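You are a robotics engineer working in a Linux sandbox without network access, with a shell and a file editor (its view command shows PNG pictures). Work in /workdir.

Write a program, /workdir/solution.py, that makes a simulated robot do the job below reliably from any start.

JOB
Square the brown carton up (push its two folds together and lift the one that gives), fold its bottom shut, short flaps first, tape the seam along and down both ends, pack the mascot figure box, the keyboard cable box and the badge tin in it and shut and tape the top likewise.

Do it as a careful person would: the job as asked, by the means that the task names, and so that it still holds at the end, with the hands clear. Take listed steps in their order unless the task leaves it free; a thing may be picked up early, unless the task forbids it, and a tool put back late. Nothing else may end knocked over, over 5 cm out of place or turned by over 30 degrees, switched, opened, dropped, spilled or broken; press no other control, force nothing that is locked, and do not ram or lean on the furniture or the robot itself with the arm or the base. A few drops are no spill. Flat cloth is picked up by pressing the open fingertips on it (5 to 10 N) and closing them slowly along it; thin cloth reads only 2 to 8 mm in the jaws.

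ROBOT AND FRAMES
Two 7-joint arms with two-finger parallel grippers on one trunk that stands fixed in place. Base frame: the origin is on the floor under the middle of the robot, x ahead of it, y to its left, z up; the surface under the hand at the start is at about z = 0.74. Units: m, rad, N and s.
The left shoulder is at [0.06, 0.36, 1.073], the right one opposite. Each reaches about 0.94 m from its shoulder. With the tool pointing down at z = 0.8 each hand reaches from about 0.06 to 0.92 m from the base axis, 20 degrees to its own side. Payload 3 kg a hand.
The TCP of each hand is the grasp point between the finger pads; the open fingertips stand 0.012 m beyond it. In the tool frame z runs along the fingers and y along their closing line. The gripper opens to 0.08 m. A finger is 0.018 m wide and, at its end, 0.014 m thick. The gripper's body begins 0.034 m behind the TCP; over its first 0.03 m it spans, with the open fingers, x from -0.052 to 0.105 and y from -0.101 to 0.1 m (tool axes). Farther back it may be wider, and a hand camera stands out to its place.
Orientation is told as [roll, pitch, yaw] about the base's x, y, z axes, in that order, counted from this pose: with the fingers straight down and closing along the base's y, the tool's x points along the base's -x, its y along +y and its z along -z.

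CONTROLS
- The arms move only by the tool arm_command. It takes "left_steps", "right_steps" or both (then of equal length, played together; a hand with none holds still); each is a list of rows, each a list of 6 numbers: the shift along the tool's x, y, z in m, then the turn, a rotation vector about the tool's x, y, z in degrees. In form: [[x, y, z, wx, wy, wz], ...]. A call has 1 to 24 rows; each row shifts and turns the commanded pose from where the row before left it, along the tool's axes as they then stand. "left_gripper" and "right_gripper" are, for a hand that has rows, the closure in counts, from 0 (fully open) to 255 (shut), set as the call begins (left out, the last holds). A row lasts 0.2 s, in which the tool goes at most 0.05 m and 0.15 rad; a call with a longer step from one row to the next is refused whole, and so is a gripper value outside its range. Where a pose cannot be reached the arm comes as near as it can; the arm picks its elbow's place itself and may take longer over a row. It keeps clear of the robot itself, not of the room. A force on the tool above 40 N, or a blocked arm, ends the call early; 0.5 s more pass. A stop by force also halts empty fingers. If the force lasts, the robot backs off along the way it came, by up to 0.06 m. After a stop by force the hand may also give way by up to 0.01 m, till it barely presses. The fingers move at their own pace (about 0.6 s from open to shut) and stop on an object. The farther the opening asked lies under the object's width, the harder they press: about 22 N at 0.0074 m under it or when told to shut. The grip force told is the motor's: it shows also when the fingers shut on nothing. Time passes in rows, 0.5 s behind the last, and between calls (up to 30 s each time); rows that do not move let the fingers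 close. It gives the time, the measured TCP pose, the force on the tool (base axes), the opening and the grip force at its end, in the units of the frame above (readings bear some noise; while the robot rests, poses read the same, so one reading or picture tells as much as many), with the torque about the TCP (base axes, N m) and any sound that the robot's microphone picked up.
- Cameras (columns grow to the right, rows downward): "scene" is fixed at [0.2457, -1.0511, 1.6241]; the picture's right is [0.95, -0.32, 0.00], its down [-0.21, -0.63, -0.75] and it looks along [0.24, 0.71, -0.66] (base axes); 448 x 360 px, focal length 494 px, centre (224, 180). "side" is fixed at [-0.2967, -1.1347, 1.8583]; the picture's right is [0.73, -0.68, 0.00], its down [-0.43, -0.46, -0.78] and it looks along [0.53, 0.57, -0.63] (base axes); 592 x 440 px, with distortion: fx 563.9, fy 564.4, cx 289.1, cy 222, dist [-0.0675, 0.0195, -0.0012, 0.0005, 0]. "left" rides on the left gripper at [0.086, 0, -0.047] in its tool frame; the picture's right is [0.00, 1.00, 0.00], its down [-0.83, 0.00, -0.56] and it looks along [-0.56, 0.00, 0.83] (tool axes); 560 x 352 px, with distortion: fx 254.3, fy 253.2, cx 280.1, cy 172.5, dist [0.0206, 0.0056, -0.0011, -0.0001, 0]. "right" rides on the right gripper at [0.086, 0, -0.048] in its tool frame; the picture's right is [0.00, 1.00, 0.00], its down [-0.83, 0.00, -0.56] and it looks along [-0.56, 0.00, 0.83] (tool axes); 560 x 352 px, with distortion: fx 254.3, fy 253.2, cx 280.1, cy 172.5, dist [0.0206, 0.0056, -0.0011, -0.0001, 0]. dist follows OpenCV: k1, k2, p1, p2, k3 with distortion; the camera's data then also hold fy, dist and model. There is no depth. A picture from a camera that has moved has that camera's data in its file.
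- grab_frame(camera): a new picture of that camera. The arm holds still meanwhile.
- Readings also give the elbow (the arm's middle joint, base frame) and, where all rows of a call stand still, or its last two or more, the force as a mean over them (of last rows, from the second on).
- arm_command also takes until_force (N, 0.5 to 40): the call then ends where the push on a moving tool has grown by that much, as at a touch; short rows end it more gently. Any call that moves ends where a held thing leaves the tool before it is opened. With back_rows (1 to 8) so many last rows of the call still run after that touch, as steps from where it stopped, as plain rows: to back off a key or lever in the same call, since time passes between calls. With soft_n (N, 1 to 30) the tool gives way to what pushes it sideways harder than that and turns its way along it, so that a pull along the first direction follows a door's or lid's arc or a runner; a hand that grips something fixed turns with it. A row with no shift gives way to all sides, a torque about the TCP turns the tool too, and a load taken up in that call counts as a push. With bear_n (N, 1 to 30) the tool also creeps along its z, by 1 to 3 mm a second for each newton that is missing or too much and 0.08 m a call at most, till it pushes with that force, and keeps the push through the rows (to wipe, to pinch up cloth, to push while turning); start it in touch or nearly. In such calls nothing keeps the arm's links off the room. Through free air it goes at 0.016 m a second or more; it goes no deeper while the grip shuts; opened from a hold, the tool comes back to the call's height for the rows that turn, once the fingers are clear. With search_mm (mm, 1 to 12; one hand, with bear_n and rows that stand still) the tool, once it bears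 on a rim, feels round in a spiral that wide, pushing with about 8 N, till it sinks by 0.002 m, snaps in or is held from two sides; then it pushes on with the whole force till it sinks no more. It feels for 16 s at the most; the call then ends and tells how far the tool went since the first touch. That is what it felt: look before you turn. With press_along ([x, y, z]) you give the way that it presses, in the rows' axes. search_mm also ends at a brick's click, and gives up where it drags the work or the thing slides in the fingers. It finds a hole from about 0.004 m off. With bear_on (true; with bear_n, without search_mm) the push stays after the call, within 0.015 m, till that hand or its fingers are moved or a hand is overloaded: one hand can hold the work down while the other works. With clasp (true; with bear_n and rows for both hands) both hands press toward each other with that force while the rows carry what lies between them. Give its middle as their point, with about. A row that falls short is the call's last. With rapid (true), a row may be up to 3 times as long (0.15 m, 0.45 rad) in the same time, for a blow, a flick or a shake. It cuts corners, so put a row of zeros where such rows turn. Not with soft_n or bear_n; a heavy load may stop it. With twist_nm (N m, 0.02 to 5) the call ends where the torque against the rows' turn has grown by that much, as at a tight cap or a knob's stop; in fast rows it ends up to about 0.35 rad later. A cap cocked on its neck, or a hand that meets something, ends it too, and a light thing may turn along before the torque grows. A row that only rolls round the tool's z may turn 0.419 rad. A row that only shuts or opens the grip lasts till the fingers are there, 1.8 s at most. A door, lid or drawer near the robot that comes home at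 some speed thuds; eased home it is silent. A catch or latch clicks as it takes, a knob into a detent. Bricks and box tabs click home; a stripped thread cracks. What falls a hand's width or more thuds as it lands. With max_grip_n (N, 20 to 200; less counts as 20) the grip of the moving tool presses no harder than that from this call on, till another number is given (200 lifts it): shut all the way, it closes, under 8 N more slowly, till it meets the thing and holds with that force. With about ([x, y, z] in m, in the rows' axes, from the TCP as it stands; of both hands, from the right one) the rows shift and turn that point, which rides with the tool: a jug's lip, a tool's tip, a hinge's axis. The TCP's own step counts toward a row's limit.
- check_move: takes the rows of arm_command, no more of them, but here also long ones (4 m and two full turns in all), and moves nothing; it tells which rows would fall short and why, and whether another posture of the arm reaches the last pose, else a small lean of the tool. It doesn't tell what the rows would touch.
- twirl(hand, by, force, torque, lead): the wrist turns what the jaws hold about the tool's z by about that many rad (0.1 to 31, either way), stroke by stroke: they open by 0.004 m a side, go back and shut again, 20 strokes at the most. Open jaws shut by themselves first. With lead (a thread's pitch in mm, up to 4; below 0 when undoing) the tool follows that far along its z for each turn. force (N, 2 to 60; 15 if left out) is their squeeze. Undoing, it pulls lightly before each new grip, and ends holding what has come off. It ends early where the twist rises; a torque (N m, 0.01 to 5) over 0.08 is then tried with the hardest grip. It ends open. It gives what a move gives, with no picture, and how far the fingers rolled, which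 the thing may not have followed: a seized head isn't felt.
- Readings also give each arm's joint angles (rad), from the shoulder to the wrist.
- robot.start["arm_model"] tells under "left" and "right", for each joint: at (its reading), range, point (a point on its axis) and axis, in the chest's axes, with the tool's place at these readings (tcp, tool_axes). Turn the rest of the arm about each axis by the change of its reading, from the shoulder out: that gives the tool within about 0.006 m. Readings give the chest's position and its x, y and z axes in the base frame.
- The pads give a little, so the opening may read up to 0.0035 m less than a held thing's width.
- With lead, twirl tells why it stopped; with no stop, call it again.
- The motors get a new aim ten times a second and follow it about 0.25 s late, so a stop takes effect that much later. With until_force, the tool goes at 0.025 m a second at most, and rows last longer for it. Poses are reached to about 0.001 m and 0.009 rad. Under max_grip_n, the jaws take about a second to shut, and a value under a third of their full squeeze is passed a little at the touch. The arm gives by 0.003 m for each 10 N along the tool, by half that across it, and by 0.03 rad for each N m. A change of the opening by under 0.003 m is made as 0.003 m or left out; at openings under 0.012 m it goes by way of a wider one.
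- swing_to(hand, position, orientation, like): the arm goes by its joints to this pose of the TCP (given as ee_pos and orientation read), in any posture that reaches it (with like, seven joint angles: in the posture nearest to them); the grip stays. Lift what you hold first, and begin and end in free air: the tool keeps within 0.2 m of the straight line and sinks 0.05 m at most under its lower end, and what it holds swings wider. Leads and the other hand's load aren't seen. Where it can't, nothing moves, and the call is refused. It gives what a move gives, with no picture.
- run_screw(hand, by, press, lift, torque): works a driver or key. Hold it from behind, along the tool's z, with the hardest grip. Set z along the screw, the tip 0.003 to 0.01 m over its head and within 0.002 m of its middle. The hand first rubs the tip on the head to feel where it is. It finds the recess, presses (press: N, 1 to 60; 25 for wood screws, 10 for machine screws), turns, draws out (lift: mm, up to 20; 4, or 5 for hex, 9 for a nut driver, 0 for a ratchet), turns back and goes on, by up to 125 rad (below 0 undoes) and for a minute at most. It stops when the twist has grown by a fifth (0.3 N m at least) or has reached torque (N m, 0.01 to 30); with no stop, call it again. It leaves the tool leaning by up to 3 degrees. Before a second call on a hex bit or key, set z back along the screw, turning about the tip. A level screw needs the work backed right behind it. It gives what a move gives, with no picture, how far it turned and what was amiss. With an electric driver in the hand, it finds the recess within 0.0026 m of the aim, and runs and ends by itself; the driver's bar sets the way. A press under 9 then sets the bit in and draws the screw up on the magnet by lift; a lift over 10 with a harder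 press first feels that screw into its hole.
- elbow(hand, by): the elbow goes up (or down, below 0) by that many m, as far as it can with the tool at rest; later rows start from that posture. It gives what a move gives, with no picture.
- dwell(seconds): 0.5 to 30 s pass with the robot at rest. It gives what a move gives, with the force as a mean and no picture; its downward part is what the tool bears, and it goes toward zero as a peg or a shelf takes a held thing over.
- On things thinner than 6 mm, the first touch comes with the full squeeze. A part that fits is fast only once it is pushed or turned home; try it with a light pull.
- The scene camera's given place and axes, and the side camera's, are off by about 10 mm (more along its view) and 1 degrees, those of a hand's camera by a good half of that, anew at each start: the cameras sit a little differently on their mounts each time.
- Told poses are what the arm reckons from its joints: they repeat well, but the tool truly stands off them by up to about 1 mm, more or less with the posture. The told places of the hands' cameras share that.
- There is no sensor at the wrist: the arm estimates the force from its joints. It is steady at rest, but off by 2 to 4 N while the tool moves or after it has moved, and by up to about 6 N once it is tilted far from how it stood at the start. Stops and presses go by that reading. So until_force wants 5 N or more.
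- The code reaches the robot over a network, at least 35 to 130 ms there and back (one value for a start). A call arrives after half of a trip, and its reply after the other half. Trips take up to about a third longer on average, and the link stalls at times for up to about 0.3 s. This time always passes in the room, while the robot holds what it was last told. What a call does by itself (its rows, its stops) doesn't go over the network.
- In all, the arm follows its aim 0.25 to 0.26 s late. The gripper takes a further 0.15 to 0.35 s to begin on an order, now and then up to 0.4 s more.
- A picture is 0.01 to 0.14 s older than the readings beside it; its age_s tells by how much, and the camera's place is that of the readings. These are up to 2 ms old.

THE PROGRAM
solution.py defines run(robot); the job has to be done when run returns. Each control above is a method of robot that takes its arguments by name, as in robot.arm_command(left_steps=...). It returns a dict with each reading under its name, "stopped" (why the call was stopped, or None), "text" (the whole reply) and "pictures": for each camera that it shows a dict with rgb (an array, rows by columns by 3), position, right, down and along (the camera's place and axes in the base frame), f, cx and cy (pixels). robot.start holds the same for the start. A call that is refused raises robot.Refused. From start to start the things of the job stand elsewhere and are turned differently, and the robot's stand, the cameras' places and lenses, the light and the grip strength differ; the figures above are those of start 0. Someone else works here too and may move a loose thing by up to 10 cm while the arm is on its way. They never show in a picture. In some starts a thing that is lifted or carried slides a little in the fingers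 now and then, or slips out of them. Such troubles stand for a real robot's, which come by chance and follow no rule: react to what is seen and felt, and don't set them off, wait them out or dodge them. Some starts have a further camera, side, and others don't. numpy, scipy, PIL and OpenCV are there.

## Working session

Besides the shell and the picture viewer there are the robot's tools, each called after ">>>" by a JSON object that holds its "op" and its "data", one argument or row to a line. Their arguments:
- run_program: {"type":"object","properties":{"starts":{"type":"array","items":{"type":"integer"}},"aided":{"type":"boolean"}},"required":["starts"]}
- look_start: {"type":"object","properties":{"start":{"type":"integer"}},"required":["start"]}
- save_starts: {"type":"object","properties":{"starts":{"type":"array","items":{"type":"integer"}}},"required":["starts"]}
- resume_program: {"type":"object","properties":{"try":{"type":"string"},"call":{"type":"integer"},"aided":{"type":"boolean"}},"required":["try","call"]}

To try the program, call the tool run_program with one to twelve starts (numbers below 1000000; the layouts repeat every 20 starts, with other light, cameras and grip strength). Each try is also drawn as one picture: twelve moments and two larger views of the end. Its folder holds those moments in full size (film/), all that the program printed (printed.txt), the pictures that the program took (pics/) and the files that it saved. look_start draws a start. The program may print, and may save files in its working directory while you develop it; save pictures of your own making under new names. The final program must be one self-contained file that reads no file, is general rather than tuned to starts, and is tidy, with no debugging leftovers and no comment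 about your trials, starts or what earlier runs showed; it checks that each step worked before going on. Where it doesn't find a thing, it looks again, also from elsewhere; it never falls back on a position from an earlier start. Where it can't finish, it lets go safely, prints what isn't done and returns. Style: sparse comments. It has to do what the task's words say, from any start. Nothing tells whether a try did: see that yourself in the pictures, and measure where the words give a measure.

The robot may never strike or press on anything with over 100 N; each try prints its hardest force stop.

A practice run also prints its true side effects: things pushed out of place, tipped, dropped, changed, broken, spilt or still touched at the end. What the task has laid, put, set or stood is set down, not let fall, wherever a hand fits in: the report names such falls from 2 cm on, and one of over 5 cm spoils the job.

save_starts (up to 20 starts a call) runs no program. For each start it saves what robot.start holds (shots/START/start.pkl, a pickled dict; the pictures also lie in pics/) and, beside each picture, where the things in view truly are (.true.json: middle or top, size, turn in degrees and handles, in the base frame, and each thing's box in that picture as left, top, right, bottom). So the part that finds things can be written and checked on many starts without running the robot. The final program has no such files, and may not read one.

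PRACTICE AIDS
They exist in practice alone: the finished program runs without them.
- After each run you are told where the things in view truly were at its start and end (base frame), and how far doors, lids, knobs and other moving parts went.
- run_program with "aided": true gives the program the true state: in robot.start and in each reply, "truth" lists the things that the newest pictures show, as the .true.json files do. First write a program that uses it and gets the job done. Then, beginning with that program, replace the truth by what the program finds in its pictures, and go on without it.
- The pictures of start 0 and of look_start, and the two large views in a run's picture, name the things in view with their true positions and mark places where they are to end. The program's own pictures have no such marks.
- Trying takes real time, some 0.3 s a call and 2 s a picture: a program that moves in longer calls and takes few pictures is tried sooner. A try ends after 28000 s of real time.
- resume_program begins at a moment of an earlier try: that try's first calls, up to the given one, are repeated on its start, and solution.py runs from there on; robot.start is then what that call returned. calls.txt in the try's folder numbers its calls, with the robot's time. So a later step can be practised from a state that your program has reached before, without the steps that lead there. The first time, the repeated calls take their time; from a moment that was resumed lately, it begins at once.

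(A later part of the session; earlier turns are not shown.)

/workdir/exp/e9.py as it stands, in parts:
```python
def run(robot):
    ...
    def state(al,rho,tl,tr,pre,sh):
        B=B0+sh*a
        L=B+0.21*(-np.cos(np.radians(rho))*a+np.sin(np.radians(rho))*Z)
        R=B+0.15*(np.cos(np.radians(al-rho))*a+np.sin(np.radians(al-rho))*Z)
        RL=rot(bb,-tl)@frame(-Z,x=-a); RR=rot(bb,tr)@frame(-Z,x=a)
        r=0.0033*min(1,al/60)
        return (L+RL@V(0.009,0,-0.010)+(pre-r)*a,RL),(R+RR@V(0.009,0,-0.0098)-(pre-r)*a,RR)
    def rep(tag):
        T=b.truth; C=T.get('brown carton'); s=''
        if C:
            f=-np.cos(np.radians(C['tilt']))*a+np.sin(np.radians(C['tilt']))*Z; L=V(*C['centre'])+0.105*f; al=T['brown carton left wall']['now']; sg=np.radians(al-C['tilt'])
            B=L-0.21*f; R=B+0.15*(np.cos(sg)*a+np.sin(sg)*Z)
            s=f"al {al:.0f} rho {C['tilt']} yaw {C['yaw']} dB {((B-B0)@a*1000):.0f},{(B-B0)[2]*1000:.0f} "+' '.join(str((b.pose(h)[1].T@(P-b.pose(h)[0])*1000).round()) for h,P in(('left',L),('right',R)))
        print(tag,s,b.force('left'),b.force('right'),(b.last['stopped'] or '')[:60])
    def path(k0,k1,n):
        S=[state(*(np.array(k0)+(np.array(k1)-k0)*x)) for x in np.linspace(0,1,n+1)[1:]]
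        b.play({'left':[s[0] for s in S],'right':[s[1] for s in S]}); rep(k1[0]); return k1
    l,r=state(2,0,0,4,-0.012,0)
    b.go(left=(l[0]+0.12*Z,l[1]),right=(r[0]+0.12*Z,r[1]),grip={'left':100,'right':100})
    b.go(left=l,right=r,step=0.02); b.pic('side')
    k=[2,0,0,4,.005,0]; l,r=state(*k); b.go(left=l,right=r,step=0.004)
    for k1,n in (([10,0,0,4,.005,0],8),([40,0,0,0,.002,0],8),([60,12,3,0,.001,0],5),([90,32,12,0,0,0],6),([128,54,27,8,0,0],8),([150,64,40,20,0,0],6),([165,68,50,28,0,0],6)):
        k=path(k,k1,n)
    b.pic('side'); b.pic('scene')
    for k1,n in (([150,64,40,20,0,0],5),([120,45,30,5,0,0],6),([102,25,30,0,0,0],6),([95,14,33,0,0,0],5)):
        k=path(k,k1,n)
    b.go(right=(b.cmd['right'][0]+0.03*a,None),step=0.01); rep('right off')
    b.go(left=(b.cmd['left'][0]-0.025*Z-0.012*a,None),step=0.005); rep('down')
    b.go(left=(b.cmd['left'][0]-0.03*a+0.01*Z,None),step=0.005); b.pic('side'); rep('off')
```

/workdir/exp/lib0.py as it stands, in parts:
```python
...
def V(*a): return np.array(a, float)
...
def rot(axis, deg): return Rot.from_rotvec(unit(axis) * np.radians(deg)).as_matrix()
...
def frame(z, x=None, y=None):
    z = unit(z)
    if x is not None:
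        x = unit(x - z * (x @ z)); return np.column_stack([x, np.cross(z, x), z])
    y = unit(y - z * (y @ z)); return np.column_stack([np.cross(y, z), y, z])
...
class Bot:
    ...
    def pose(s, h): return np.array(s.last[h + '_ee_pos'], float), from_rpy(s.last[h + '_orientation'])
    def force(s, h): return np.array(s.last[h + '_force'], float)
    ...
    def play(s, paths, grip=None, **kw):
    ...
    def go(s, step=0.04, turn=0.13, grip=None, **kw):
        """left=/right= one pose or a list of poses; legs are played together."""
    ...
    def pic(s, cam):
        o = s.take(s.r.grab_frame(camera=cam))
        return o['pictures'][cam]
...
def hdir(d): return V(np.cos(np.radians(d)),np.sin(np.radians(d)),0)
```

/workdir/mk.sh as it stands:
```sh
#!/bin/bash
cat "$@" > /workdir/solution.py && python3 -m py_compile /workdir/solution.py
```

```bash
cd /workdir && python3 - <<'E'
import json
for run in ('009','015'):
    print(run)
    import glob
    for l in list(open(glob.glob(f'runs/{run}*/truth.jsonl')[0]))[:8]:
        d=json.loads(l); T={t['name']:t for t in d['things']}
        print(d['t'],[(n[13:],T[n].get('centre',T[n].get('top')),T[n].get('now')) for n in ('brown carton inside','brown carton left wall','brown carton back wall') if n in T])
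E
head -12 runs/009_start8/printed.txt; cat runs/00[5-8]_start8/printed.txt | head -90 | cut -c1-150
```

```text
009
0.0 [('inside', [0.367, -0.13, 0.818], None), ('left wall', [0.403, -0.09, 0.748], 2.0), ('back wall', [0.447, -0.264, 0.751], 178.0)]
3.4 [('inside', [0.367, -0.13, 0.818], None), ('left wall', [0.403, -0.09, 0.748], 2.0), ('back wall', [0.447, -0.264, 0.751], 178.0)]
5.3 [('inside', [0.367, -0.13, 0.818], None), ('left wall', [0.403, -0.09, 0.748], 2.0), ('back wall', [0.447, -0.264, 0.751], 178.0)]
None [('inside', [0.367, -0.13, 0.818], None), ('left wall', [0.403, -0.09, 0.748], 2.0), ('back wall', [0.447, -0.264, 0.751], 178.0)]
7.1 [('inside', [0.367, -0.13, 0.818], None), ('left wall', [0.403, -0.09, 0.748], 2.0), ('back wall', [0.447, -0.265, 0.751], 178.0)]
9.3 [('inside', [0.367, -0.13, 0.818], None), ('left wall', [0.403, -0.089, 0.758], 9.3), ('back wall', [0.446, -0.263, 0.77], 170.7)]
12.0 [('inside', [0.367, -0.128, 0.818], None), ('left wall', [0.399, -0.073, 0.79], 37.0), ('back wall', [0.439, -0.234, 0.836], 143.0)]
13.8 [('inside', [0.37, -0.143, 0.837], None), ('left wall', [0.398, -0.069, 0.836], 55.0), ('back wall', [0.436, -0.223, 0.87], 125.0)]
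015
0.0 [('inside', [0.367, -0.13, 0.818], None), ('left wall', [0.403, -0.09, 0.748], 2.0), ('back wall', [0.447, -0.264, 0.751], 178.0)]
3.5 [('inside', [0.367, -0.13, 0.818], None), ('left wall', [0.403, -0.09, 0.748], 2.0), ('back wall', [0.447, -0.264, 0.751], 178.0)]
5.3 [('inside', [0.367, -0.13, 0.818], None), ('left wall', [0.403, -0.09, 0.748], 2.0), ('back wall', [0.447, -0.264, 0.751], 178.0)]
None [('inside', [0.367, -0.13, 0.818], None), ('left wall', [0.403, -0.09, 0.748], 2.0), ('back wall', [0.447, -0.264, 0.751], 178.0)]
7.1 [('inside', [0.367, -0.13, 0.818], None), ('left wall', [0.403, -0.09, 0.748], 2.0), ('back wall', [0.447, -0.265, 0.751], 178.0)]
9.3 [('inside', [0.368, -0.135, 0.818], None), ('left wall', [0.404, -0.095, 0.748], 2.0), ('back wall', [0.448, -0.27, 0.751], 178.0)]
11.6 [('inside', [0.368, -0.135, 0.818], None), ('left wall', [0.404, -0.095, 0.748], 2.0), ('back wall', [0.448, -0.27, 0.751], 178.0)]
13.2 [('inside', [0.368, -0.135, 0.818], None), ('left wall', [0.404, -0.095, 0.748], 2.0), ('back wall', [0.448, -0.27, 0.751], 178.0)]
[squeezed] t=7.1 
    l [ 0.3834 -0.0088  0.7534] err [-0.9  4.4  0.1] F [-6.1 12.8  3.5]
    r [ 0.4748 -0.3757  0.7586] err [ 1.3 -4.6  0.9] F [  4.3 -12.8  -1. ]
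    C None None None backB=0 backT=0 backW=178 frontB=0 frontT=0 leftB=0 leftT=0 leftW=2 rightB=-0
[a10] t=9.3 
    l [ 0.3834 -0.0086  0.7534] err [-0.8  4.2  0.1] F [-4.3 11.8  1.1]
    r [ 0.4742 -0.3737  0.7793] err [ 1.1 -4.3  0.8] F [  7.  -13.9  -2.1]
    C None None None backB=0 backT=0 backW=171 frontB=0 frontT=0 leftB=0 leftT=0 leftW=9 rightB=-0
[a40] t=12.0 
    l [ 0.3822 -0.0054  0.7529] err [-0.8  2.9  0.6] F [-2.6  7.5  1.3]
    r [ 0.4671 -0.3436  0.8458] err [ 1.  -2.2  2.1] F [  0.5 -10.    2.4]
    C None None None backB=0 backT=0 backW=143 frontB=0 frontT=0 leftB=0 leftT=0 leftW=37 rightB=-0
    C [0.41, -0.118, 0.742] -76.0 0 backB=0 backT=0 backW=125 frontB=0 frontT=0 leftB=0 leftT=0 leftW=55 rightB=-0 rightW=55
[back] t=28.9 stop=None
    r [ 0.4615 -0.324   0.8594] err [-1.   2.2  0.5] F [ 0.8 -1.   0.4] T [-0.37, 0.11, 0.0] w 0.0488
    C [0.41, -0.119, 0.743] -76.0 0 backB=0 backT=0 backW=130 frontB=0 frontT=0 leftB=0 leftT=0 leftW=50 rightB=-0 rightW=50
[back] t=30.4 stop=None
    r [ 0.4646 -0.3355  0.8534] err [-0.8  2.4  0.5] F [ 2.8  1.9 -0.6] T [-0.49, 0.4, 0.03] w 0.0488
    C [0.41, -0.119, 0.745] -76.0 2 backB=0 backT=0 backW=138 frontB=0 frontT=0 leftB=0 leftT=0 leftW=42 rightB=-0 rightW=42
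[back] t=31.8 stop=None
    r [ 0.4673 -0.3473  0.8467] err [-1.   2.2 -0.2] F [ 0.2  1.  -1.8] T [-0.53, 0.22, 0.15] w 0.0488
    C [0.41, -0.119, 0.748] -76.0 4 backB=0 backT=0 backW=147 frontB=0 frontT=0 leftB=0 leftT=0 leftW=33 rightB=-0 rightW=33
[back] t=33.3 stop=None
    r [ 0.4706 -0.3582  0.8405] err [-0.6  3.  -0.4] F [1.6 2.  0.1] T [-0.39, 0.31, 0.23] w 0.0488
    C [0.41, -0.119, 0.742] -76.0 0 backB=0 backT=0 backW=163 frontB=0 frontT=0 leftB=0 leftT=0 leftW=17 rightB=-0 rightW=17
    C [0.41, -0.119, 0.742] -76.0 0 backB=0 backT=0 backW=163 frontB=0 frontT=0 leftB=0 leftT=0 leftW=17 rightB=-0 rightW=17
    C [0.41, -0.119, 0.742] -76.0 0 backB=0 backT=0 backW=163 frontB=0 frontT=0 leftB=0 leftT=0 leftW=17 rightB=-0 rightW=17
    C [0.41, -0.119, 0.742] -76.0 0 backB=0 backT=0 backW=163 frontB=0 frontT=0 leftB=0 leftT=0 leftW=17 rightB=-0 rightT=-0 rightW=17
Traceback (most recent call last):
  File "solution.py", line 117, in run
    p,R=cam_pose(eye,at,r); b.swing('right',p,R); b.info('look',q=True); b.pic('right')
                            ~~~~~~~^^^^^^^^^^^^^
  File "solution.py", line 53, in swing
    o = s.take(s.r.swing_to(hand=h, position=[float(v) for v in p], orientation=[float(v) for v in to_rpy(R)], **kw))
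               ~~~~~~~~~~~~^^^^^^^^^^^^^^^^^^^^^^^^^^^^^^^^^^^^^^^^^^^^^^^^^^^^^^^^^^^^^^^^^^^^^^^^^^^^^^^^^^^^^^^^^
Refused: it found no way there; nothing moved
[look] t=4.2 stop=None
    l [0.4502 0.1004 1.0004] err [0.2 0.4 0.4] F [-0.9  1.9 -1.2] T [-0.25, 0.02, -0.03] w 0.0799 q [ 0.42 -0.14  0.17  2.43  0.03  0.86  0.56]
    r [ 0.4237 -0.0785  1.0944] err [ 0.5 -0.5  0. ] F [ 2.7 -0.6  1. ] T [-0.26, 0.24, 0.19] w 0.0799 q [ 1.34 -0.64 -0.8   2.67  0.56  0.49 -1.44]
[look] t=7.8 stop=None
    l [0.4502 0.0992 1.0004] err [ 0.2 -0.8  0.4] F [-2.1 -0.9  0.8] T [-0.06, -0.08, -0.13] w 0.0799
    r [ 0.4235 -0.0785  1.0944] err [ 0.3 -0.5  0. ] F [ 1.5 -0.3  2.5] T [-0.51, 0.17, 0.1] w 0.0799
[look] t=14.3 stop=None
    l [0.4505 0.0997 1.0002] err [ 0.5 -0.3  0.2] F [-0.3 -0.9 -2.3] T [-0.02, -0.19, -0.04] w 0.0799
    r [ 0.4237 -0.0783  1.0944] err [ 0.5 -0.3  0. ] F [ 2.1 -0.2  2.5] T [-0.57, 0.12, 0.18] w 0.0799
[squeezed] t=22.4 stop=None
    l [ 0.3836 -0.0087  0.753 ] err [-2.   9.9  0.2] F [-8.9 27.   9.1] T [0.04, 0.23, -0.28] w 0.0492
    r [ 0.4742 -0.375   0.7536] err [ 2.2 -9.9  0.6] F [  5.5 -27.4   0.4] T [-0.3, 0.15, 0.4] w 0.0492
    C None None None backB=0 backT=0 backW=178 frontB=0 frontT=0 leftB=0 leftT=0 leftW=2 rightB=-0
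[a10] t=24.6 stop=None
    l [ 0.3835 -0.0083  0.7528] err [-2.   9.9  0. ] F [-7.5 26.4  8.2] T [0.0, 0.21, -0.33] w 0.0488
    r [ 0.4736 -0.3738  0.774 ] err [  2.  -10.4   0.2] F [  9.2 -30.3   1.7] T [-0.28, 0.25, 0.36] w 0.0488
    C None None None backB=0 backT=0 backW=178 frontB=0 frontT=0 leftB=0 leftT=0 leftW=2 rightB=-0
[a40] t=27.2 stop=None
    l [0.3811 0.0011 0.7523] err [-1.9  9.4  0. ] F [-7.8 24.3  6. ] T [0.08, -0.22, -0.3] w 0.0488
    r [ 0.4692 -0.351   0.8456] err [ 3.1 -9.6  2.9] F [  8.1 -32.8   6.3] T [0.21, 0.36, 0.23] w 0.0492
    C None None None backB=0 backT=0 backW=178 frontB=0 frontT=0 leftB=0 leftT=0 leftW=2 rightB=-0
[a60] t=28.9 stop=stopped in row 5 (left hand): the force on the tool passed its limit at 42 N (the readings are from after the stop); the commanded p
    l [0.3787 0.0073 0.7678] err [0. 0. 0.] F [-1.   0.   0.4] T [-0.1, -0.08, -0.06] w 0.0488
    r [ 0.4678 -0.3449  0.8548] err [0. 0. 0.] F [ 0.5 -0.4  0.4] T [-0.22, 0.09, 0.03] w 0.0488
    C None None None backB=0 backT=0 backW=178 frontB=-0 frontT=0 leftB=0 leftT=0 leftW=2 rightB=-0
[a90] t=31.1 stop=None
    l [ 0.3909 -0.0364  0.8551] err [ 0.7  0.5 -0.3] F [-1.2  0.3 -1.5] T [-0.18, -0.23, 0.09] w 0.0488
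    r [ 0.4584 -0.3102  0.874 ] err [ 0.4 -1.1  0.5] F [ 0.7  0.7 -0.6] T [-0.27, 0.17, -0.06] w 0.0488
    C None None None backB=0 backT=0 backW=178 frontB=-0 frontT=0 leftB=0 leftT=0 leftW=2 rightB=-0
[a110] t=33.0 stop=None
    l [ 0.3966 -0.0615  0.8867] err [ 0.1  0.7 -0.1] F [-2.9 -0.5 -1. ] T [-0.06, -0.42, 0.05] w 0.0488
    r [ 0.4541 -0.2913  0.8837] err [ 0.8 -1.   0.5] F [-1.9  1.  -1.6] T [-0.18, -0.16, -0.09] w 0.0488
    C None None None backB=0 backT=0 backW=178 frontB=-0 frontT=0 leftB=0 leftT=0 leftW=2 rightB=-0
[a128] t=34.8 stop=None
    l [ 0.4043 -0.0895  0.9097] err [ 0.8  1.  -0.3] F [-2.2  0.9 -0.5] T [-0.22, 0.01, 0.18] w 0.0488 q [ 0.18  0.29  0.71  2.42  0.06  0.13 -0.55]
    r [ 0.4496 -0.2731  0.8897] err [ 0.7 -0.8  0.3] F [ 1.1 -0.5 -2.4] T [-0.23, 0.12, 0.17] w 0.0488 q [ 0.88 -0.11 -0.7   2.73  0.04  0.5  -1.66]
    C None None None backB=0 backT=0 backW=178 frontB=-0 frontT=0 leftB=0 leftT=0 leftW=2 rightB=-0
[a105.0] t=37.0 stop=None
    l [ 0.3916 -0.0429  0.861 ] err [-0.2  0.4  0. ] F [-2.3 -0.9 -1.6] T [-0.17, -0.22, 0.23] w 0.0488
    r [ 0.4519 -0.2827  0.8876] err [ 0.7 -1.   0.3] F [ 0.1  0.3 -2.7] T [-0.21, 0.15, 0.09] w 0.0488
    C None None None backB=0 backT=0 backW=178 frontB=-0 frontT=0 leftB=0 leftT=0 leftW=2 rightB=-0 rightW=2
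[a95.0] t=38.8 stop=None
    l [ 0.3855 -0.0185  0.811 ] err [-0.2  0.4 -0.7] F [-2.4 -0.1 -0.5] T [0.09, -0.29, 0.27] w 0.0488
    r [ 0.4487 -0.2703  0.8908] err [ 0.5 -0.7 -0.4] F [ 0.7 -1.4 -0.2] T [0.03, 0.2, 0.01] w 0.0488
    C None None None backB=0 backT=0 backW=178 frontB=-0 frontT=0 leftB=0 leftT=0 leftW=2 rightB=-0 rightW=2
[a90.0] t=40.6 stop=None
    l [ 0.3832 -0.0098  0.7827] err [-0.3  0.4 -0.3] F [-2.1  0.  -1.6] T [-0.09, -0.12, 0.33] w 0.0488
    r [ 0.4472 -0.2636  0.8936] err [ 0.6 -0.4  0.6] F [2.2 0.1 0.3] T [-0.21, 0.16, 0.09] w 0.0488
    C None None None backB=0 backT=0 backW=178 frontB=-0 frontT=0 leftB=0 leftT=0 leftW=2 rightB=-0 rightW=2
[a80.0] t=42.5 stop=None
    l [ 0.383  -0.0081  0.7761] err [-0.1  0.6 -0.3] F [-3.5 -1.  -0.2] T [-0.03, -0.4, 0.22] w 0.0488
    r [ 0.4516 -0.2833  0.8871] err [ 0.1 -0.6 -0.2] F [-0.2  1.7 -0.9] T [-0.39, 0.28, 0.17] w 0.0488
    C None None None backB=0 backT=0 backW=178 frontB=-0 frontT=0 leftB=0 leftT=0 leftW=2 rightB=-0 rightW=2
    C None None None backB=0 backT=0 backW=178 frontB=-0 frontT=0 leftB=0 leftT=0 leftW=2 rightB=-0 rightW=2
(0, 2.5, 0, 3, 0.005) ang 2.0 F [  3.2 -11.7  -1.1] z 0.755 0.7747 tilt [np.float64(-0.6), np.float64(0.4)]
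(0, 2.5, 0, 7.5, 0.005) ang 6.8 F [ 1.8 -9.8 -1.9] z 0.7548 0.7786 tilt [np.float64(-0.6), np.float64(0.4)]
(0, 2.5, 5, 8, 0.005) ang 8.8 F [  5.8 -10.3   0.7] z 0.7548 0.7778 tilt [np.float64(-0.6), np.float64(-4.8)]
```

```bash
cd /workdir && cat runs/008_start8/printed.txt | cut -c1-75; cat > exp/e10.py <<'E'
def run(robot):
    b = Bot(robot); first=True
    for tl,zl,tr,zr,pre in ((0,1.5,4,5.5,5),(0,1.5,10,4,5),(0,1.5,10,2,5),(8,1.5,10,2,5),(8,1.5,10,2,2.5),(0,1.5,0,2,2),(0,1.5,10,2,2),(8,1.5,-4,2,5),(8,1.5,-4,2,2.5),(8,1.5,10,5,5),(8,1.5,10,2,10),(0,1.5,4,7,5)):
        t=b.truth['brown carton inside']; a=hdir(t['yaw']); bb=np.cross(Z,a)
        c=V(*t['top'])+0.045*bb; c[2]=0.74
        RL=rot(bb,-tl)@frame(-Z,x=-a); RR=rot(bb,tr)@frame(-Z,x=a); tip=V(-0.009,0,0.012)
        def st(pre,al=2):
            d=0.15*(np.cos(np.radians(al))-1)*a+0.15*(np.sin(np.radians(al))-np.sin(np.radians(2)))*Z
            return (c-0.105*a+zl/1000*Z+pre/1000*a-RL@tip,RL),(c+0.255*a+zr/1000*Z-(pre/1000+max(0,(5-zr)/1000*np.tan(np.radians(tr))))*a+d-RR@tip,RR)
        l,r=st(-6)
        if first: b.go(left=(l[0]+0.12*Z,l[1]),right=(r[0]+0.12*Z,r[1]),grip={'left':100,'right':100}); b.go(left=l,right=r,step=0.02); b.pic('side'); first=False
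        S=[st(-6)]*2+[st(0),st(pre),st(pre)]+[st(pre,x) for x in (4,6,8,11,14)]
        b.play({'left':[s[0] for s in S],'right':[s[1] for s in S]})
        T=b.truth; print((tl,zl,tr,zr,pre),'al',T['brown carton left wall']['now'],'F',round(b.force('left')@a,1),round(b.force('right')@a,1),'z',T['brown carton back wall']['centre'][2])
        S=[st(pre,x) for x in (10,6,2)]+[st(0),st(-6)]
        b.play({'left':[s[0] for s in S],'right':[s[1] for s in S]})
E
./mk.sh exp/lib0.py exp/e10.py
```

```text
(0, 2.5, 0, 3, 0.005) ang 2.0 F [  3.2 -11.7  -1.1] z 0.755 0.7747 tilt [np
(0, 2.5, 0, 7.5, 0.005) ang 6.8 F [ 1.8 -9.8 -1.9] z 0.7548 0.7786 tilt [np
(0, 2.5, 5, 8, 0.005) ang 8.8 F [  5.8 -10.3   0.7] z 0.7548 0.7778 tilt [n
(0, 2.5, 10, 8, 0.005) ang 8.4 F [ 4.5 -9.1 -1.7] z 0.7552 0.7775 tilt [np.
(0, 1, 10, 8, 0.005) ang 8.5 F [  3.4 -10.3  -0.7] z 0.7534 0.7776 tilt [np
(0, 1, 10, 6.5, 0.005) ang 8.4 F [  2.9 -10.3  -0.8] z 0.7534 0.7763 tilt [
(0, 1, 10, 9.5, 0.005) ang 2.0 F [-2.1  1.9 -1.5] z 0.7536 0.7783 tilt [np.
(-5, 1, 10, 8, 0.005) ang 2.0 F [-0.2  0.2 -2. ] z 0.7542 0.7776 tilt [np.f
(-8, 1, 20, 8, 0.005) ang 2.0 F [ 2.   1.6 -2.9] z 0.7553 0.7754 tilt [np.f
(5, 3.5, 0, 3, 0.005) ang 2.0 F [ 0.4  1.2 -3.8] z 0.7546 0.7746 tilt [np.f
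(10, 3.5, 0, 3, 0.005) ang 2.0 F [ 2.1 -0.7 -1.1] z 0.7539 0.7742 tilt [np.
(10, 3.5, -8, 3, 0.005) ang 2.0 F [-0.3  0.3 -2.7] z 0.7535 0.7757 tilt [np
(10, 1, -8, 3, 0.005) ang 2.0 F [-0.7  1.3  1. ] z 0.7534 0.7612 tilt [np.f
(10, 3.5, 10, 8, 0.005) ang 2.0 F [ 0.8  1.2 -2.8] z 0.7535 0.7775 tilt [np
(10, 3.5, 10, 8, 0.0025) ang 2.0 F [ 1.1  1.2 -0.9] z 0.7535 0.7779 tilt [n
    C None None None backB=0 backT=0 backW=178 frontB=0 frontT=0 leftB=0 le
```

>>> {"op": "run_program", "data": {
  "starts": [8],
  "aided": true
}}

```text
start 8: the program crashed; ended at 24 s after 14 calls; force stops 3, the hardest at 40 N; side effects: none; picture: runs/016_start8/film.png
truly, at the start (base frame, m): mascot figure box middle [0.667, 0.139, 0.767], turned -80.0 degrees; brown carton inside top [0.367, -0.13, 0.818], turned -76.0 degrees; keyboard cable box middle [0.573, 0.13, 0.762], turned -84.0 degrees; badge tin middle [0.478, 0.12, 0.761], turned -84.0 degrees; prize board middle [0.573, 0.13, 0.743], turned -84.0 degrees; brown carton back top flap middle [0.533, -0.243, 0.751], turned to 0.0 degrees (shut 90.0, open 0.0); brown carton back wall middle [0.447, -0.264, 0.751], turned to 178.0 degrees (shut 90.0, open 0.0); brown carton left top flap middle [0.485, -0.069, 0.748], turned to 0.0 degrees (shut 90.0, open 0.0); purple lead middle [0.605, 0.345, 0.743]; brown carton front top flap middle [0.496, -0.097, 0.742], turned to 0.0 degrees (shut 90.0, open 0.0); brown carton back bottom flap middle [0.361, -0.286, 0.751], turned to 0.0 degrees (shut 90.0, open 0.0); brown carton right bottom flap middle [0.372, -0.314, 0.744], turned to -0.0 degrees (shut 90.0, open 0.0); brown carton left wall middle [0.403, -0.09, 0.748], turned to 2.0 degrees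 (shut 90.0, open 0.0); blue lead middle [0.684, 0.345, 0.743]; red tape gun middle [0.513, -0.494, 0.769], turned 0.0 degrees; carton leaflet middle [0.805, -0.258, 0.873], turned -87.0 degrees
truly, at the end (base frame, m): mascot figure box middle [0.667, 0.139, 0.767], turned -80.0 degrees; brown carton inside top [0.363, -0.154, 0.818], turned -74.0 degrees; keyboard cable box middle [0.573, 0.13, 0.762], turned -84.0 degrees; badge tin middle [0.478, 0.12, 0.761], turned -84.0 degrees; brown carton right wall middle [0.456, -0.314, 0.744], turned to 2.0 degrees (shut 90.0, open 0.0); brown carton left wall middle [0.397, -0.112, 0.748], turned to 2.0 degrees (shut 90.0, open 0.0); brown carton back wall middle [0.448, -0.285, 0.751], turned to 178.0 degrees (shut 90.0, open 0.0); brown carton right top flap middle [0.538, -0.29, 0.744], turned to 0.1 degrees (shut 90.0, open 0.0); brown carton left top flap middle [0.479, -0.089, 0.748], turned to 0.0 degrees (shut 90.0, open 0.0); brown carton right bottom flap middle [0.374, -0.338, 0.744], turned to 0.1 degrees (shut 90.0, open 0.0); brown carton left bottom flap middle [0.316, -0.136, 0.748], turned to 0.0 degrees (shut 90.0, open 0.0); brown carton back top flap middle [0.533, -0.26, 0.751], turned to 0.0 degrees (shut 90.0, open 0.0); brown carton back bottom flap middle [0.362, -0.31, 0.751], turned to 0.0 degrees (shut 90.0, open 0.0); red tape gun middle [0.531, -0.517, 0.769], turned 1.0 degrees; brown carton front top flap middle [0.491, -0.116, 0.742], turned to 0.0 degrees (shut 90.0, open 0.0); brown carton front bottom flap middle [0.32, -0.166, 0.742], turned to 0.1 degrees (shut 90.0, open 0.0)
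truly, parts that move: brown carton back top flap turns from 90 (shut) to 0 (open) degrees: 0 at the start, 0 to 0 on the way, 0 at the end; brown carton back wall turns from 90 (shut) to 0 (open) degrees: 178 at the start, 167.6 to 178 on the way, 178 at the end; brown carton left top flap turns from 90 (shut) to 0 (open) degrees: 0 at the start, 0 to 0 on the way, 0 at the end; brown carton front top flap turns from 90 (shut) to 0 (open) degrees: 0 at the start, 0 to 0 on the way, 0 at the end; brown carton back bottom flap turns from 90 (shut) to 0 (open) degrees: 0 at the start, 0 to 0 on the way, 0 at the end; brown carton right bottom flap turns from 90 (shut) to 0 (open) degrees: -0 at the start, -0 to 0.1 on the way, 0.1 at the end; brown carton left wall turns from 90 (shut) to 0 (open) degrees: 2 at the start, 2 to 12.4 on the way, 2 at the end; brown carton left bottom flap turns from 90 (shut) to 0 (open) degrees: 0 at the start, 0 to 0 on the way, 0 at the end
(0, 1.5, 4, 5.5, 5) al 11.9 F -15.9 19.3 z 0.776
(0, 1.5, 10, 4, 5) al 12.4 F -15.2 15.3 z 0.778
(0, 1.5, 10, 2, 5) al 11.8 F -15.4 15.4 z 0.776
(8, 1.5, 10, 2, 5) al 2.0 F 0.8 -4.1 z 0.751
(8, 1.5, 10, 2, 2.5) al 2.0 F -0.3 -0.9 z 0.749
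Traceback (most recent call last):
  File "solution.py", line 125, in run
    b.play({'left':[s[0] for s in S],'right':[s[1] for s in S]})
    ~~~~~~^^^^^^^^^^^^^^^^^^^^^^^^^^^^^^^^^^^^^^^^^^^^^^^^^^^^^^
  File "solution.py", line 70, in play
    o = s.take(s.r.arm_command(**a))
               ~~~~~~~~~~~~~~~^^^^^
Refused: row 1 steps farther than a row can; nothing moved
```

```bash
cd /workdir
sed -i 's/RR@V(0.009,0,-0.0098)/RR@V(0.009,0,-0.007)/; s/state(2,0,0,4,-0.012,0)/state(2,0,0,8,-0.012,0)/; s/k=\[2,0,0,4,.005,0\]/k=[2,0,0,8,.005,0]/; s/(\[10,0,0,4,.005,0\],8),(\[40,0,0,0,.002,0\],8),(\[60,12,3,0,.001,0\],5),(\[90,32,12,0,0,0\],6),(\[128,54,27,8,0,0\],8)/([12,0,0,8,.004,0],5),([40,0,0,8,.002,0],8),([60,12,3,8,.001,0],5),([90,32,12,8,0,0],6),([128,54,27,10,0,0],8)/; s/(\[120,45,30,5,0,0\],6),(\[102,25,30,0,0,0\],6),(\[95,14,33,0,0,0\],5)/([120,45,30,8,0,0],6),([102,25,30,8,0,0],6),([95,14,33,8,0,0],5)/' exp/e9.py
python3 - <<'E'
s=open('/workdir/exp/e9.py').read()
s=s.replace("        k=path(k,k1,n)\n    b.pic('side'); b.pic('scene')","        k=path(k,k1,n)\n        if k[0]==60: b.pic('side')\n    b.pic('side'); b.pic('scene')")
s=s.replace("T=b.truth; C=T.get('brown carton'); s=''","T=b.truth; C=T.get('brown carton'); s=str(T['brown carton left wall']['now'])")
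open('/workdir/exp/e9.py','w').write(s)
E
./mk.sh exp/lib0.py exp/e9.py
```

```text
(no output)
```

>>> {"op": "run_program", "data": {
  "starts": [8],
  "aided": true
}}

```text
start 8: the program ran to its end; ended at 33 s after 22 calls; force stops 1, the hardest at 42 N; side effects: none; picture: runs/017_start8/film.png
truly, at the start (base frame, m): mascot figure box middle [0.667, 0.139, 0.767], turned -80.0 degrees; brown carton inside top [0.367, -0.13, 0.818], turned -76.0 degrees; keyboard cable box middle [0.573, 0.13, 0.762], turned -84.0 degrees; badge tin middle [0.478, 0.12, 0.761], turned -84.0 degrees; prize board middle [0.573, 0.13, 0.743], turned -84.0 degrees; brown carton back top flap middle [0.533, -0.243, 0.751], turned to 0.0 degrees (shut 90.0, open 0.0); brown carton back wall middle [0.447, -0.264, 0.751], turned to 178.0 degrees (shut 90.0, open 0.0); brown carton left top flap middle [0.485, -0.069, 0.748], turned to 0.0 degrees (shut 90.0, open 0.0); purple lead middle [0.605, 0.345, 0.743]; brown carton front top flap middle [0.496, -0.097, 0.742], turned to 0.0 degrees (shut 90.0, open 0.0); brown carton back bottom flap middle [0.361, -0.286, 0.751], turned to 0.0 degrees (shut 90.0, open 0.0); brown carton right bottom flap middle [0.372, -0.314, 0.744], turned to -0.0 degrees (shut 90.0, open 0.0); brown carton left wall middle [0.403, -0.09, 0.748], turned to 2.0 degrees (shut 90.0, open 0.0); blue lead middle [0.684, 0.345, 0.743]; red tape gun middle [0.513, -0.494, 0.769], turned 0.0 degrees; carton leaflet middle [0.805, -0.258, 0.873], turned -87.0 degrees
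truly, at the end (base frame, m): mascot figure box middle [0.667, 0.139, 0.767], turned -80.0 degrees; brown carton inside top [0.364, -0.117, 0.818], turned -76.0 degrees; keyboard cable box middle [0.573, 0.13, 0.762], turned -84.0 degrees; badge tin middle [0.478, 0.12, 0.761], turned -84.0 degrees; brown carton left wall middle [0.4, -0.077, 0.748], turned to 2.0 degrees (shut 90.0, open 0.0); brown carton left top flap middle [0.482, -0.056, 0.748], turned to 0.1 degrees (shut 90.0, open 0.0); brown carton left bottom flap middle [0.318, -0.098, 0.749], turned to -0.8 degrees (shut 90.0, open 0.0); brown carton back wall middle [0.444, -0.251, 0.751], turned to 178.0 degrees (shut 90.0, open 0.0); brown carton right wall middle [0.452, -0.281, 0.744], turned to 2.0 degrees (shut 90.0, open 0.0); brown carton front top flap middle [0.494, -0.084, 0.742], turned to 0.3 degrees (shut 90.0, open 0.0); brown carton front bottom flap middle [0.321, -0.128, 0.742], turned to 0.8 degrees (shut 90.0, open 0.0); brown carton right bottom flap middle [0.369, -0.301, 0.744], turned to 0.0 degrees (shut 90.0, open 0.0); brown carton right top flap middle [0.534, -0.26, 0.744], turned to 0.1 degrees (shut 90.0, open 0.0); brown carton back bottom flap middle [0.358, -0.273, 0.751], turned to 0.4 degrees (shut 90.0, open 0.0); brown carton back top flap middle [0.53, -0.23, 0.751], turned to 0.3 degrees (shut 90.0, open 0.0); prize board middle [0.573, 0.13, 0.743], turned -84.0 degrees
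truly, parts that move: brown carton back top flap turns from 90 (shut) to 0 (open) degrees: 0 at the start, 0 to 0.3 on the way, 0.3 at the end; brown carton back wall turns from 90 (shut) to 0 (open) degrees: 178 at the start, 178 to 178 on the way, 178 at the end; brown carton left top flap turns from 90 (shut) to 0 (open) degrees: 0 at the start, 0 to 0.1 on the way, 0.1 at the end; brown carton front top flap turns from 90 (shut) to 0 (open) degrees: 0 at the start, 0 to 0.3 on the way, 0.3 at the end; brown carton back bottom flap turns from 90 (shut) to 0 (open) degrees: 0 at the start, 0 to 0.4 on the way, 0.4 at the end; brown carton right bottom flap turns from 90 (shut) to 0 (open) degrees: -0 at the start, -0 to -0 on the way, 0 at the end; brown carton left wall turns from 90 (shut) to 0 (open) degrees: 2 at the start, 2 to 2 on the way, 2 at the end; brown carton left bottom flap turns from 90 (shut) to 0 (open) degrees: 0 at the start, -0.8 to 0 on the way, -0.8 at the end
12 2.0 [-6.4 10.7  1.9] [  4.3 -14.1  -1.4] 
40 2.0 [-9.3 25.4  6.1] [  8.1 -33.3   8. ] 
60 2.0 [-2.9 -1.3 -1.3] [ 0.  -0.6 -0.3] stopped in row 4 (left hand): the force on the tool passed i
90 2.0 [-0.9 -1.  -1.3] [-0.1 -0.4  0.3] 
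128 2.0 [-0.7 -1.6 -0.9] [ 0.2  0.5 -0.3] 
150 2.0 [-2.9 -0.2  1.1] [ 2.1 -1.   1.1] 
165 2.0 [-1.2  0.4 -0.1] [ 1.  -0.3 -0.1] 
150 2.0 [-2.2 -1.4 -0.6] [0.2 3.  1.1] 
120 2.0 [-2.8 -0.6  1. ] [ 0.3  2.4 -0.7] 
102 2.0 [-1.4 -1.6  0.3] [ 2.5 -0.9 -0.5] 
95 2.0 [-2.6 -1.6 -0.4] [ 1.9 -1.5 -1. ] 
right off 2.0 [-2.2 -1.4 -0.9] [-0.2  1.4  0.4] 
down 2.0 [-0.5 -1.5 -0.2] [-0.2  1.5  0.3] 
off 2.0 [-2.2 -0.7  1.2] [-0.4  1.5  0.1]
```

```bash
cd /workdir && python3 -c "import mujoco" 2>&1 | tail -1; cat > exp/e10.py <<'E'
TR=[(0,1.5,8,4.5,5),(0,1.5,8,4.5,2),(0,1.5,0,2,2),(0,1.5,-5,3,5),(0,1.5,-5,3,2),
    (5,2.3,8,4.5,5),(5,2.3,8,4.5,2),(5,2.3,0,2,5),(5,2.3,0,2,2),(5,2.3,-5,3,5),(5,2.3,-5,3,2),(5,2.3,-5,3,9),(5,2.3,0,6,5),(5,3.5,0,4,5),(9,3.2,0,4,5),(9,3.2,-5,4,5),(0,4,0,4,5),(0,4,8,6,5)]
def run(robot):
    b = Bot(robot); first=True
    t=b.truth['brown carton inside']; a=hdir(t['yaw']); bb=np.cross(Z,a)
    c=V(*t['top'])+0.045*bb; c[2]=0.74
    for tl,zl,tr,zr,pre in TR:
        RL=rot(bb,-tl)@frame(-Z,x=-a); RR=rot(bb,tr)@frame(-Z,x=a); tip=V(-0.009,0,0.012)
        def st(pre,al=2,up=0):
            d=0.15*(np.cos(np.radians(al))-1)*a+0.15*(np.sin(np.radians(al))-np.sin(np.radians(2)))*Z
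            return (c-0.105*a+(zl/1000+up)*Z+pre/1000*a-RL@tip,RL),(c+0.255*a+(zr/1000+up)*Z-pre/1000*a+d-RR@tip,RR)
        l,r=st(-8); l2,r2=st(-8,up=0.1 if first else 0.008)
        b.go(left=[l2,l],right=[r2,r],grip={'left':100,'right':100},step=0.03)
        if first: b.pic('side'); first=False
        def play(S): b.play({'left':[s[0] for s in S],'right':[s[1] for s in S]})
        play([st(-4),st(0),st(pre/2),st(pre)]); z=[round((b.pose(h)[0]+b.pose(h)[1]@tip)[2]*1000-740,1) for h in('left','right')]; f0=round((b.force('right')-b.force('left'))@a/2)
        play([st(pre,x) for x in (4,6,8,11,14)])
        T=b.truth; print((tl,zl,tr,zr,pre),'al',T['brown carton left wall']['now'],'F',f0,round((b.force('right')-b.force('left'))@a/-2),'z',T['brown carton back wall']['centre'][2],*z)
        play([st(pre,x) for x in (9,5,2)]+[st(0),st(-8)])
E
./mk.sh exp/lib0.py exp/e10.py
```

```text
(no output)
```

>>> {"op": "run_program", "data": {
  "starts": [8],
  "aided": true
}}

```text
start 8: the program ran to its end; ended at 108 s after 73 calls; force stops 0; side effects: prize tape gun is still touched; picture: runs/018_start8/film.png
truly, at the start (base frame, m): mascot figure box middle [0.667, 0.139, 0.767], turned -80.0 degrees; brown carton inside top [0.367, -0.13, 0.818], turned -76.0 degrees; keyboard cable box middle [0.573, 0.13, 0.762], turned -84.0 degrees; badge tin middle [0.478, 0.12, 0.761], turned -84.0 degrees; prize board middle [0.573, 0.13, 0.743], turned -84.0 degrees; brown carton back top flap middle [0.533, -0.243, 0.751], turned to 0.0 degrees (shut 90.0, open 0.0); brown carton back wall middle [0.447, -0.264, 0.751], turned to 178.0 degrees (shut 90.0, open 0.0); brown carton left top flap middle [0.485, -0.069, 0.748], turned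 to 0.0 degrees (shut 90.0, open 0.0); purple lead middle [0.605, 0.345, 0.743]; brown carton front top flap middle [0.496, -0.097, 0.742], turned to 0.0 degrees (shut 90.0, open 0.0); brown carton back bottom flap middle [0.361, -0.286, 0.751], turned to 0.0 degrees (shut 90.0, open 0.0); brown carton right bottom flap middle [0.372, -0.314, 0.744], turned to -0.0 degrees (shut 90.0, open 0.0); brown carton left wall middle [0.403, -0.09, 0.748], turned to 2.0 degrees (shut 90.0, open 0.0); blue lead middle [0.684, 0.345, 0.743]; red tape gun middle [0.513, -0.494, 0.769], turned 0.0 degrees; carton leaflet middle [0.805, -0.258, 0.873], turned -87.0 degrees
truly, at the end (base frame, m): mascot figure box middle [0.667, 0.139, 0.767], turned -80.0 degrees; brown carton inside top [0.365, -0.131, 0.818], turned -76.0 degrees; keyboard cable box middle [0.573, 0.13, 0.762], turned -84.0 degrees; badge tin middle [0.478, 0.12, 0.761], turned -84.0 degrees; brown carton left wall middle [0.401, -0.09, 0.748], turned to 2.0 degrees (shut 90.0, open 0.0); brown carton right wall middle [0.452, -0.295, 0.744], turned to 2.0 degrees (shut 90.0, open 0.0); red tape gun middle [0.513, -0.492, 0.769], turned -1.0 degrees; brown carton back wall middle [0.444, -0.265, 0.751], turned to 178.0 degrees (shut 90.0, open 0.0); brown carton left top flap middle [0.483, -0.07, 0.748], turned to 0.0 degrees (shut 90.0, open 0.0); brown carton left bottom flap middle [0.318, -0.111, 0.748], turned to 0.0 degrees (shut 90.0, open 0.0); brown carton right bottom flap middle [0.369, -0.315, 0.744], turned to 0.0 degrees (shut 90.0, open 0.0); brown carton back top flap middle [0.531, -0.244, 0.751], turned to 0.0 degrees (shut 90.0, open 0.0); brown carton front top flap middle [0.494, -0.098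, 0.742], turned to 0.1 degrees (shut 90.0, open 0.0); brown carton front bottom flap middle [0.322, -0.141, 0.742], turned to 0.1 degrees (shut 90.0, open 0.0); brown carton back bottom flap middle [0.358, -0.287, 0.751], turned to 0.0 degrees (shut 90.0, open 0.0); prize board middle [0.573, 0.13, 0.743], turned -84.0 degrees
truly, parts that move: brown carton back top flap turns from 90 (shut) to 0 (open) degrees: 0 at the start, 0 to 0 on the way, 0 at the end; brown carton back wall turns from 90 (shut) to 0 (open) degrees: 178 at the start, 165.8 to 178 on the way, 178 at the end; brown carton left top flap turns from 90 (shut) to 0 (open) degrees: 0 at the start, 0 to 0 on the way, 0 at the end; brown carton front top flap turns from 90 (shut) to 0 (open) degrees: 0 at the start, 0 to 0.1 on the way, 0.1 at the end; brown carton back bottom flap turns from 90 (shut) to 0 (open) degrees: 0 at the start, 0 to 0 on the way, 0 at the end; brown carton right bottom flap turns from 90 (shut) to 0 (open) degrees: -0 at the start, -0 to -0 on the way, 0 at the end; brown carton left wall turns from 90 (shut) to 0 (open) degrees: 2 at the start, 2 to 14.3 on the way, 2 at the end; brown carton left bottom flap turns from 90 (shut) to 0 (open) degrees: 0 at the start, 0 to 0 on the way, 0 at the end
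(0, 1.5, 8, 4.5, 5) al 12.5 F 13 -16 z 0.778 1.8 6.0
(0, 1.5, 8, 4.5, 2) al 2.7 F 5 -10 z 0.77 2.1 5.9
(0, 1.5, 0, 2, 2) al 2.0 F 8 -11 z 0.773 2.2 2.1
(0, 1.5, -5, 3, 5) al 2.0 F 15 -18 z 0.773 1.7 3.4
(0, 1.5, -5, 3, 2) al 2.0 F 9 -11 z 0.773 1.9 3.0
(5, 2.3, 8, 4.5, 5) al 12.6 F 13 -14 z 0.778 1.9 5.8
(5, 2.3, 8, 4.5, 2) al 3.2 F 6 -10 z 0.771 2.6 6.3
(5, 2.3, 0, 2, 5) al 2.0 F 14 -18 z 0.772 1.9 2.2
(5, 2.3, 0, 2, 2) al 2.0 F 7 -11 z 0.772 2.7 2.4
(5, 2.3, -5, 3, 5) al 2.0 F 15 -18 z 0.774 3.6 2.6
(5, 2.3, -5, 3, 2) al 2.0 F 8 -10 z 0.773 3.6 2.1
(5, 2.3, -5, 3, 9) al 14.3 F 26 -26 z 0.783 3.7 2.5
(5, 2.3, 0, 6, 5) al 13.1 F 14 -15 z 0.78 3.6 5.0
(5, 3.5, 0, 4, 5) al 2.1 F 12 -17 z 0.773 4.0 3.1
(9, 3.2, 0, 4, 5) al 2.1 F 14 -19 z 0.772 4.2 3.5
(9, 3.2, -5, 4, 5) al 2.1 F 14 -19 z 0.773 4.2 3.3
(0, 4, 0, 4, 5) al 2.1 F 13 -17 z 0.775 4.7 2.7
(0, 4, 8, 6, 5) al 12.8 F 13 -15 z 0.779 4.5 6.4
```

```bash
cd /workdir
python3 - <<'E'
s=open('/workdir/exp/e10.py').read()
s=s[s.index('def run'):].replace('def run(robot):\n    b = Bot(robot); first=True','def trials(b):\n    first=True')
s="TR=[(0,1.5,-5,2.5,9),(0,1.5,-5,5,9),(0,1.5,-5,6.5,9),(0,3,-5,5,9),(3,1.8,-5,2.5,9),(3,1.8,-5,5,9),(3,3.5,-5,4,9),(0,1.5,-5,8,9)]\n"+s
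e=open('/workdir/exp/e9.py').read()
e=e.replace("b = Bot(robot)\n","b = Bot(robot); trials(b)\n").replace("RR@V(0.009,0,-0.007)","RR@V(0.009,0,-0.009)")
e=e.replace("l,r=state(2,0,0,8,-0.012,0)\n    b.go(left=(l[0]+0.12*Z,l[1]),right=(r[0]+0.12*Z,r[1]),grip={'left':100,'right':100})","l,r=state(2,0,3,-5,-0.010,0)")
e=e.replace("k=[2,0,0,8,.005,0]","k=[2,0,3,-5,.009,0]").replace("([12,0,0,8,.004,0],5),([40,0,0,8,.002,0],8),([60,12,3,8,.001,0],5),([90,32,12,8,0,0],6)","([12,0,3,-5,.008,0],5),([40,0,3,0,.002,0],8),([60,12,5,0,.001,0],5),([90,32,12,0,0,0],6)")
open('/workdir/exp/e11.py','w').write(s+e)
E
./mk.sh exp/lib0.py exp/e11.py
```

```text
(no output)
```

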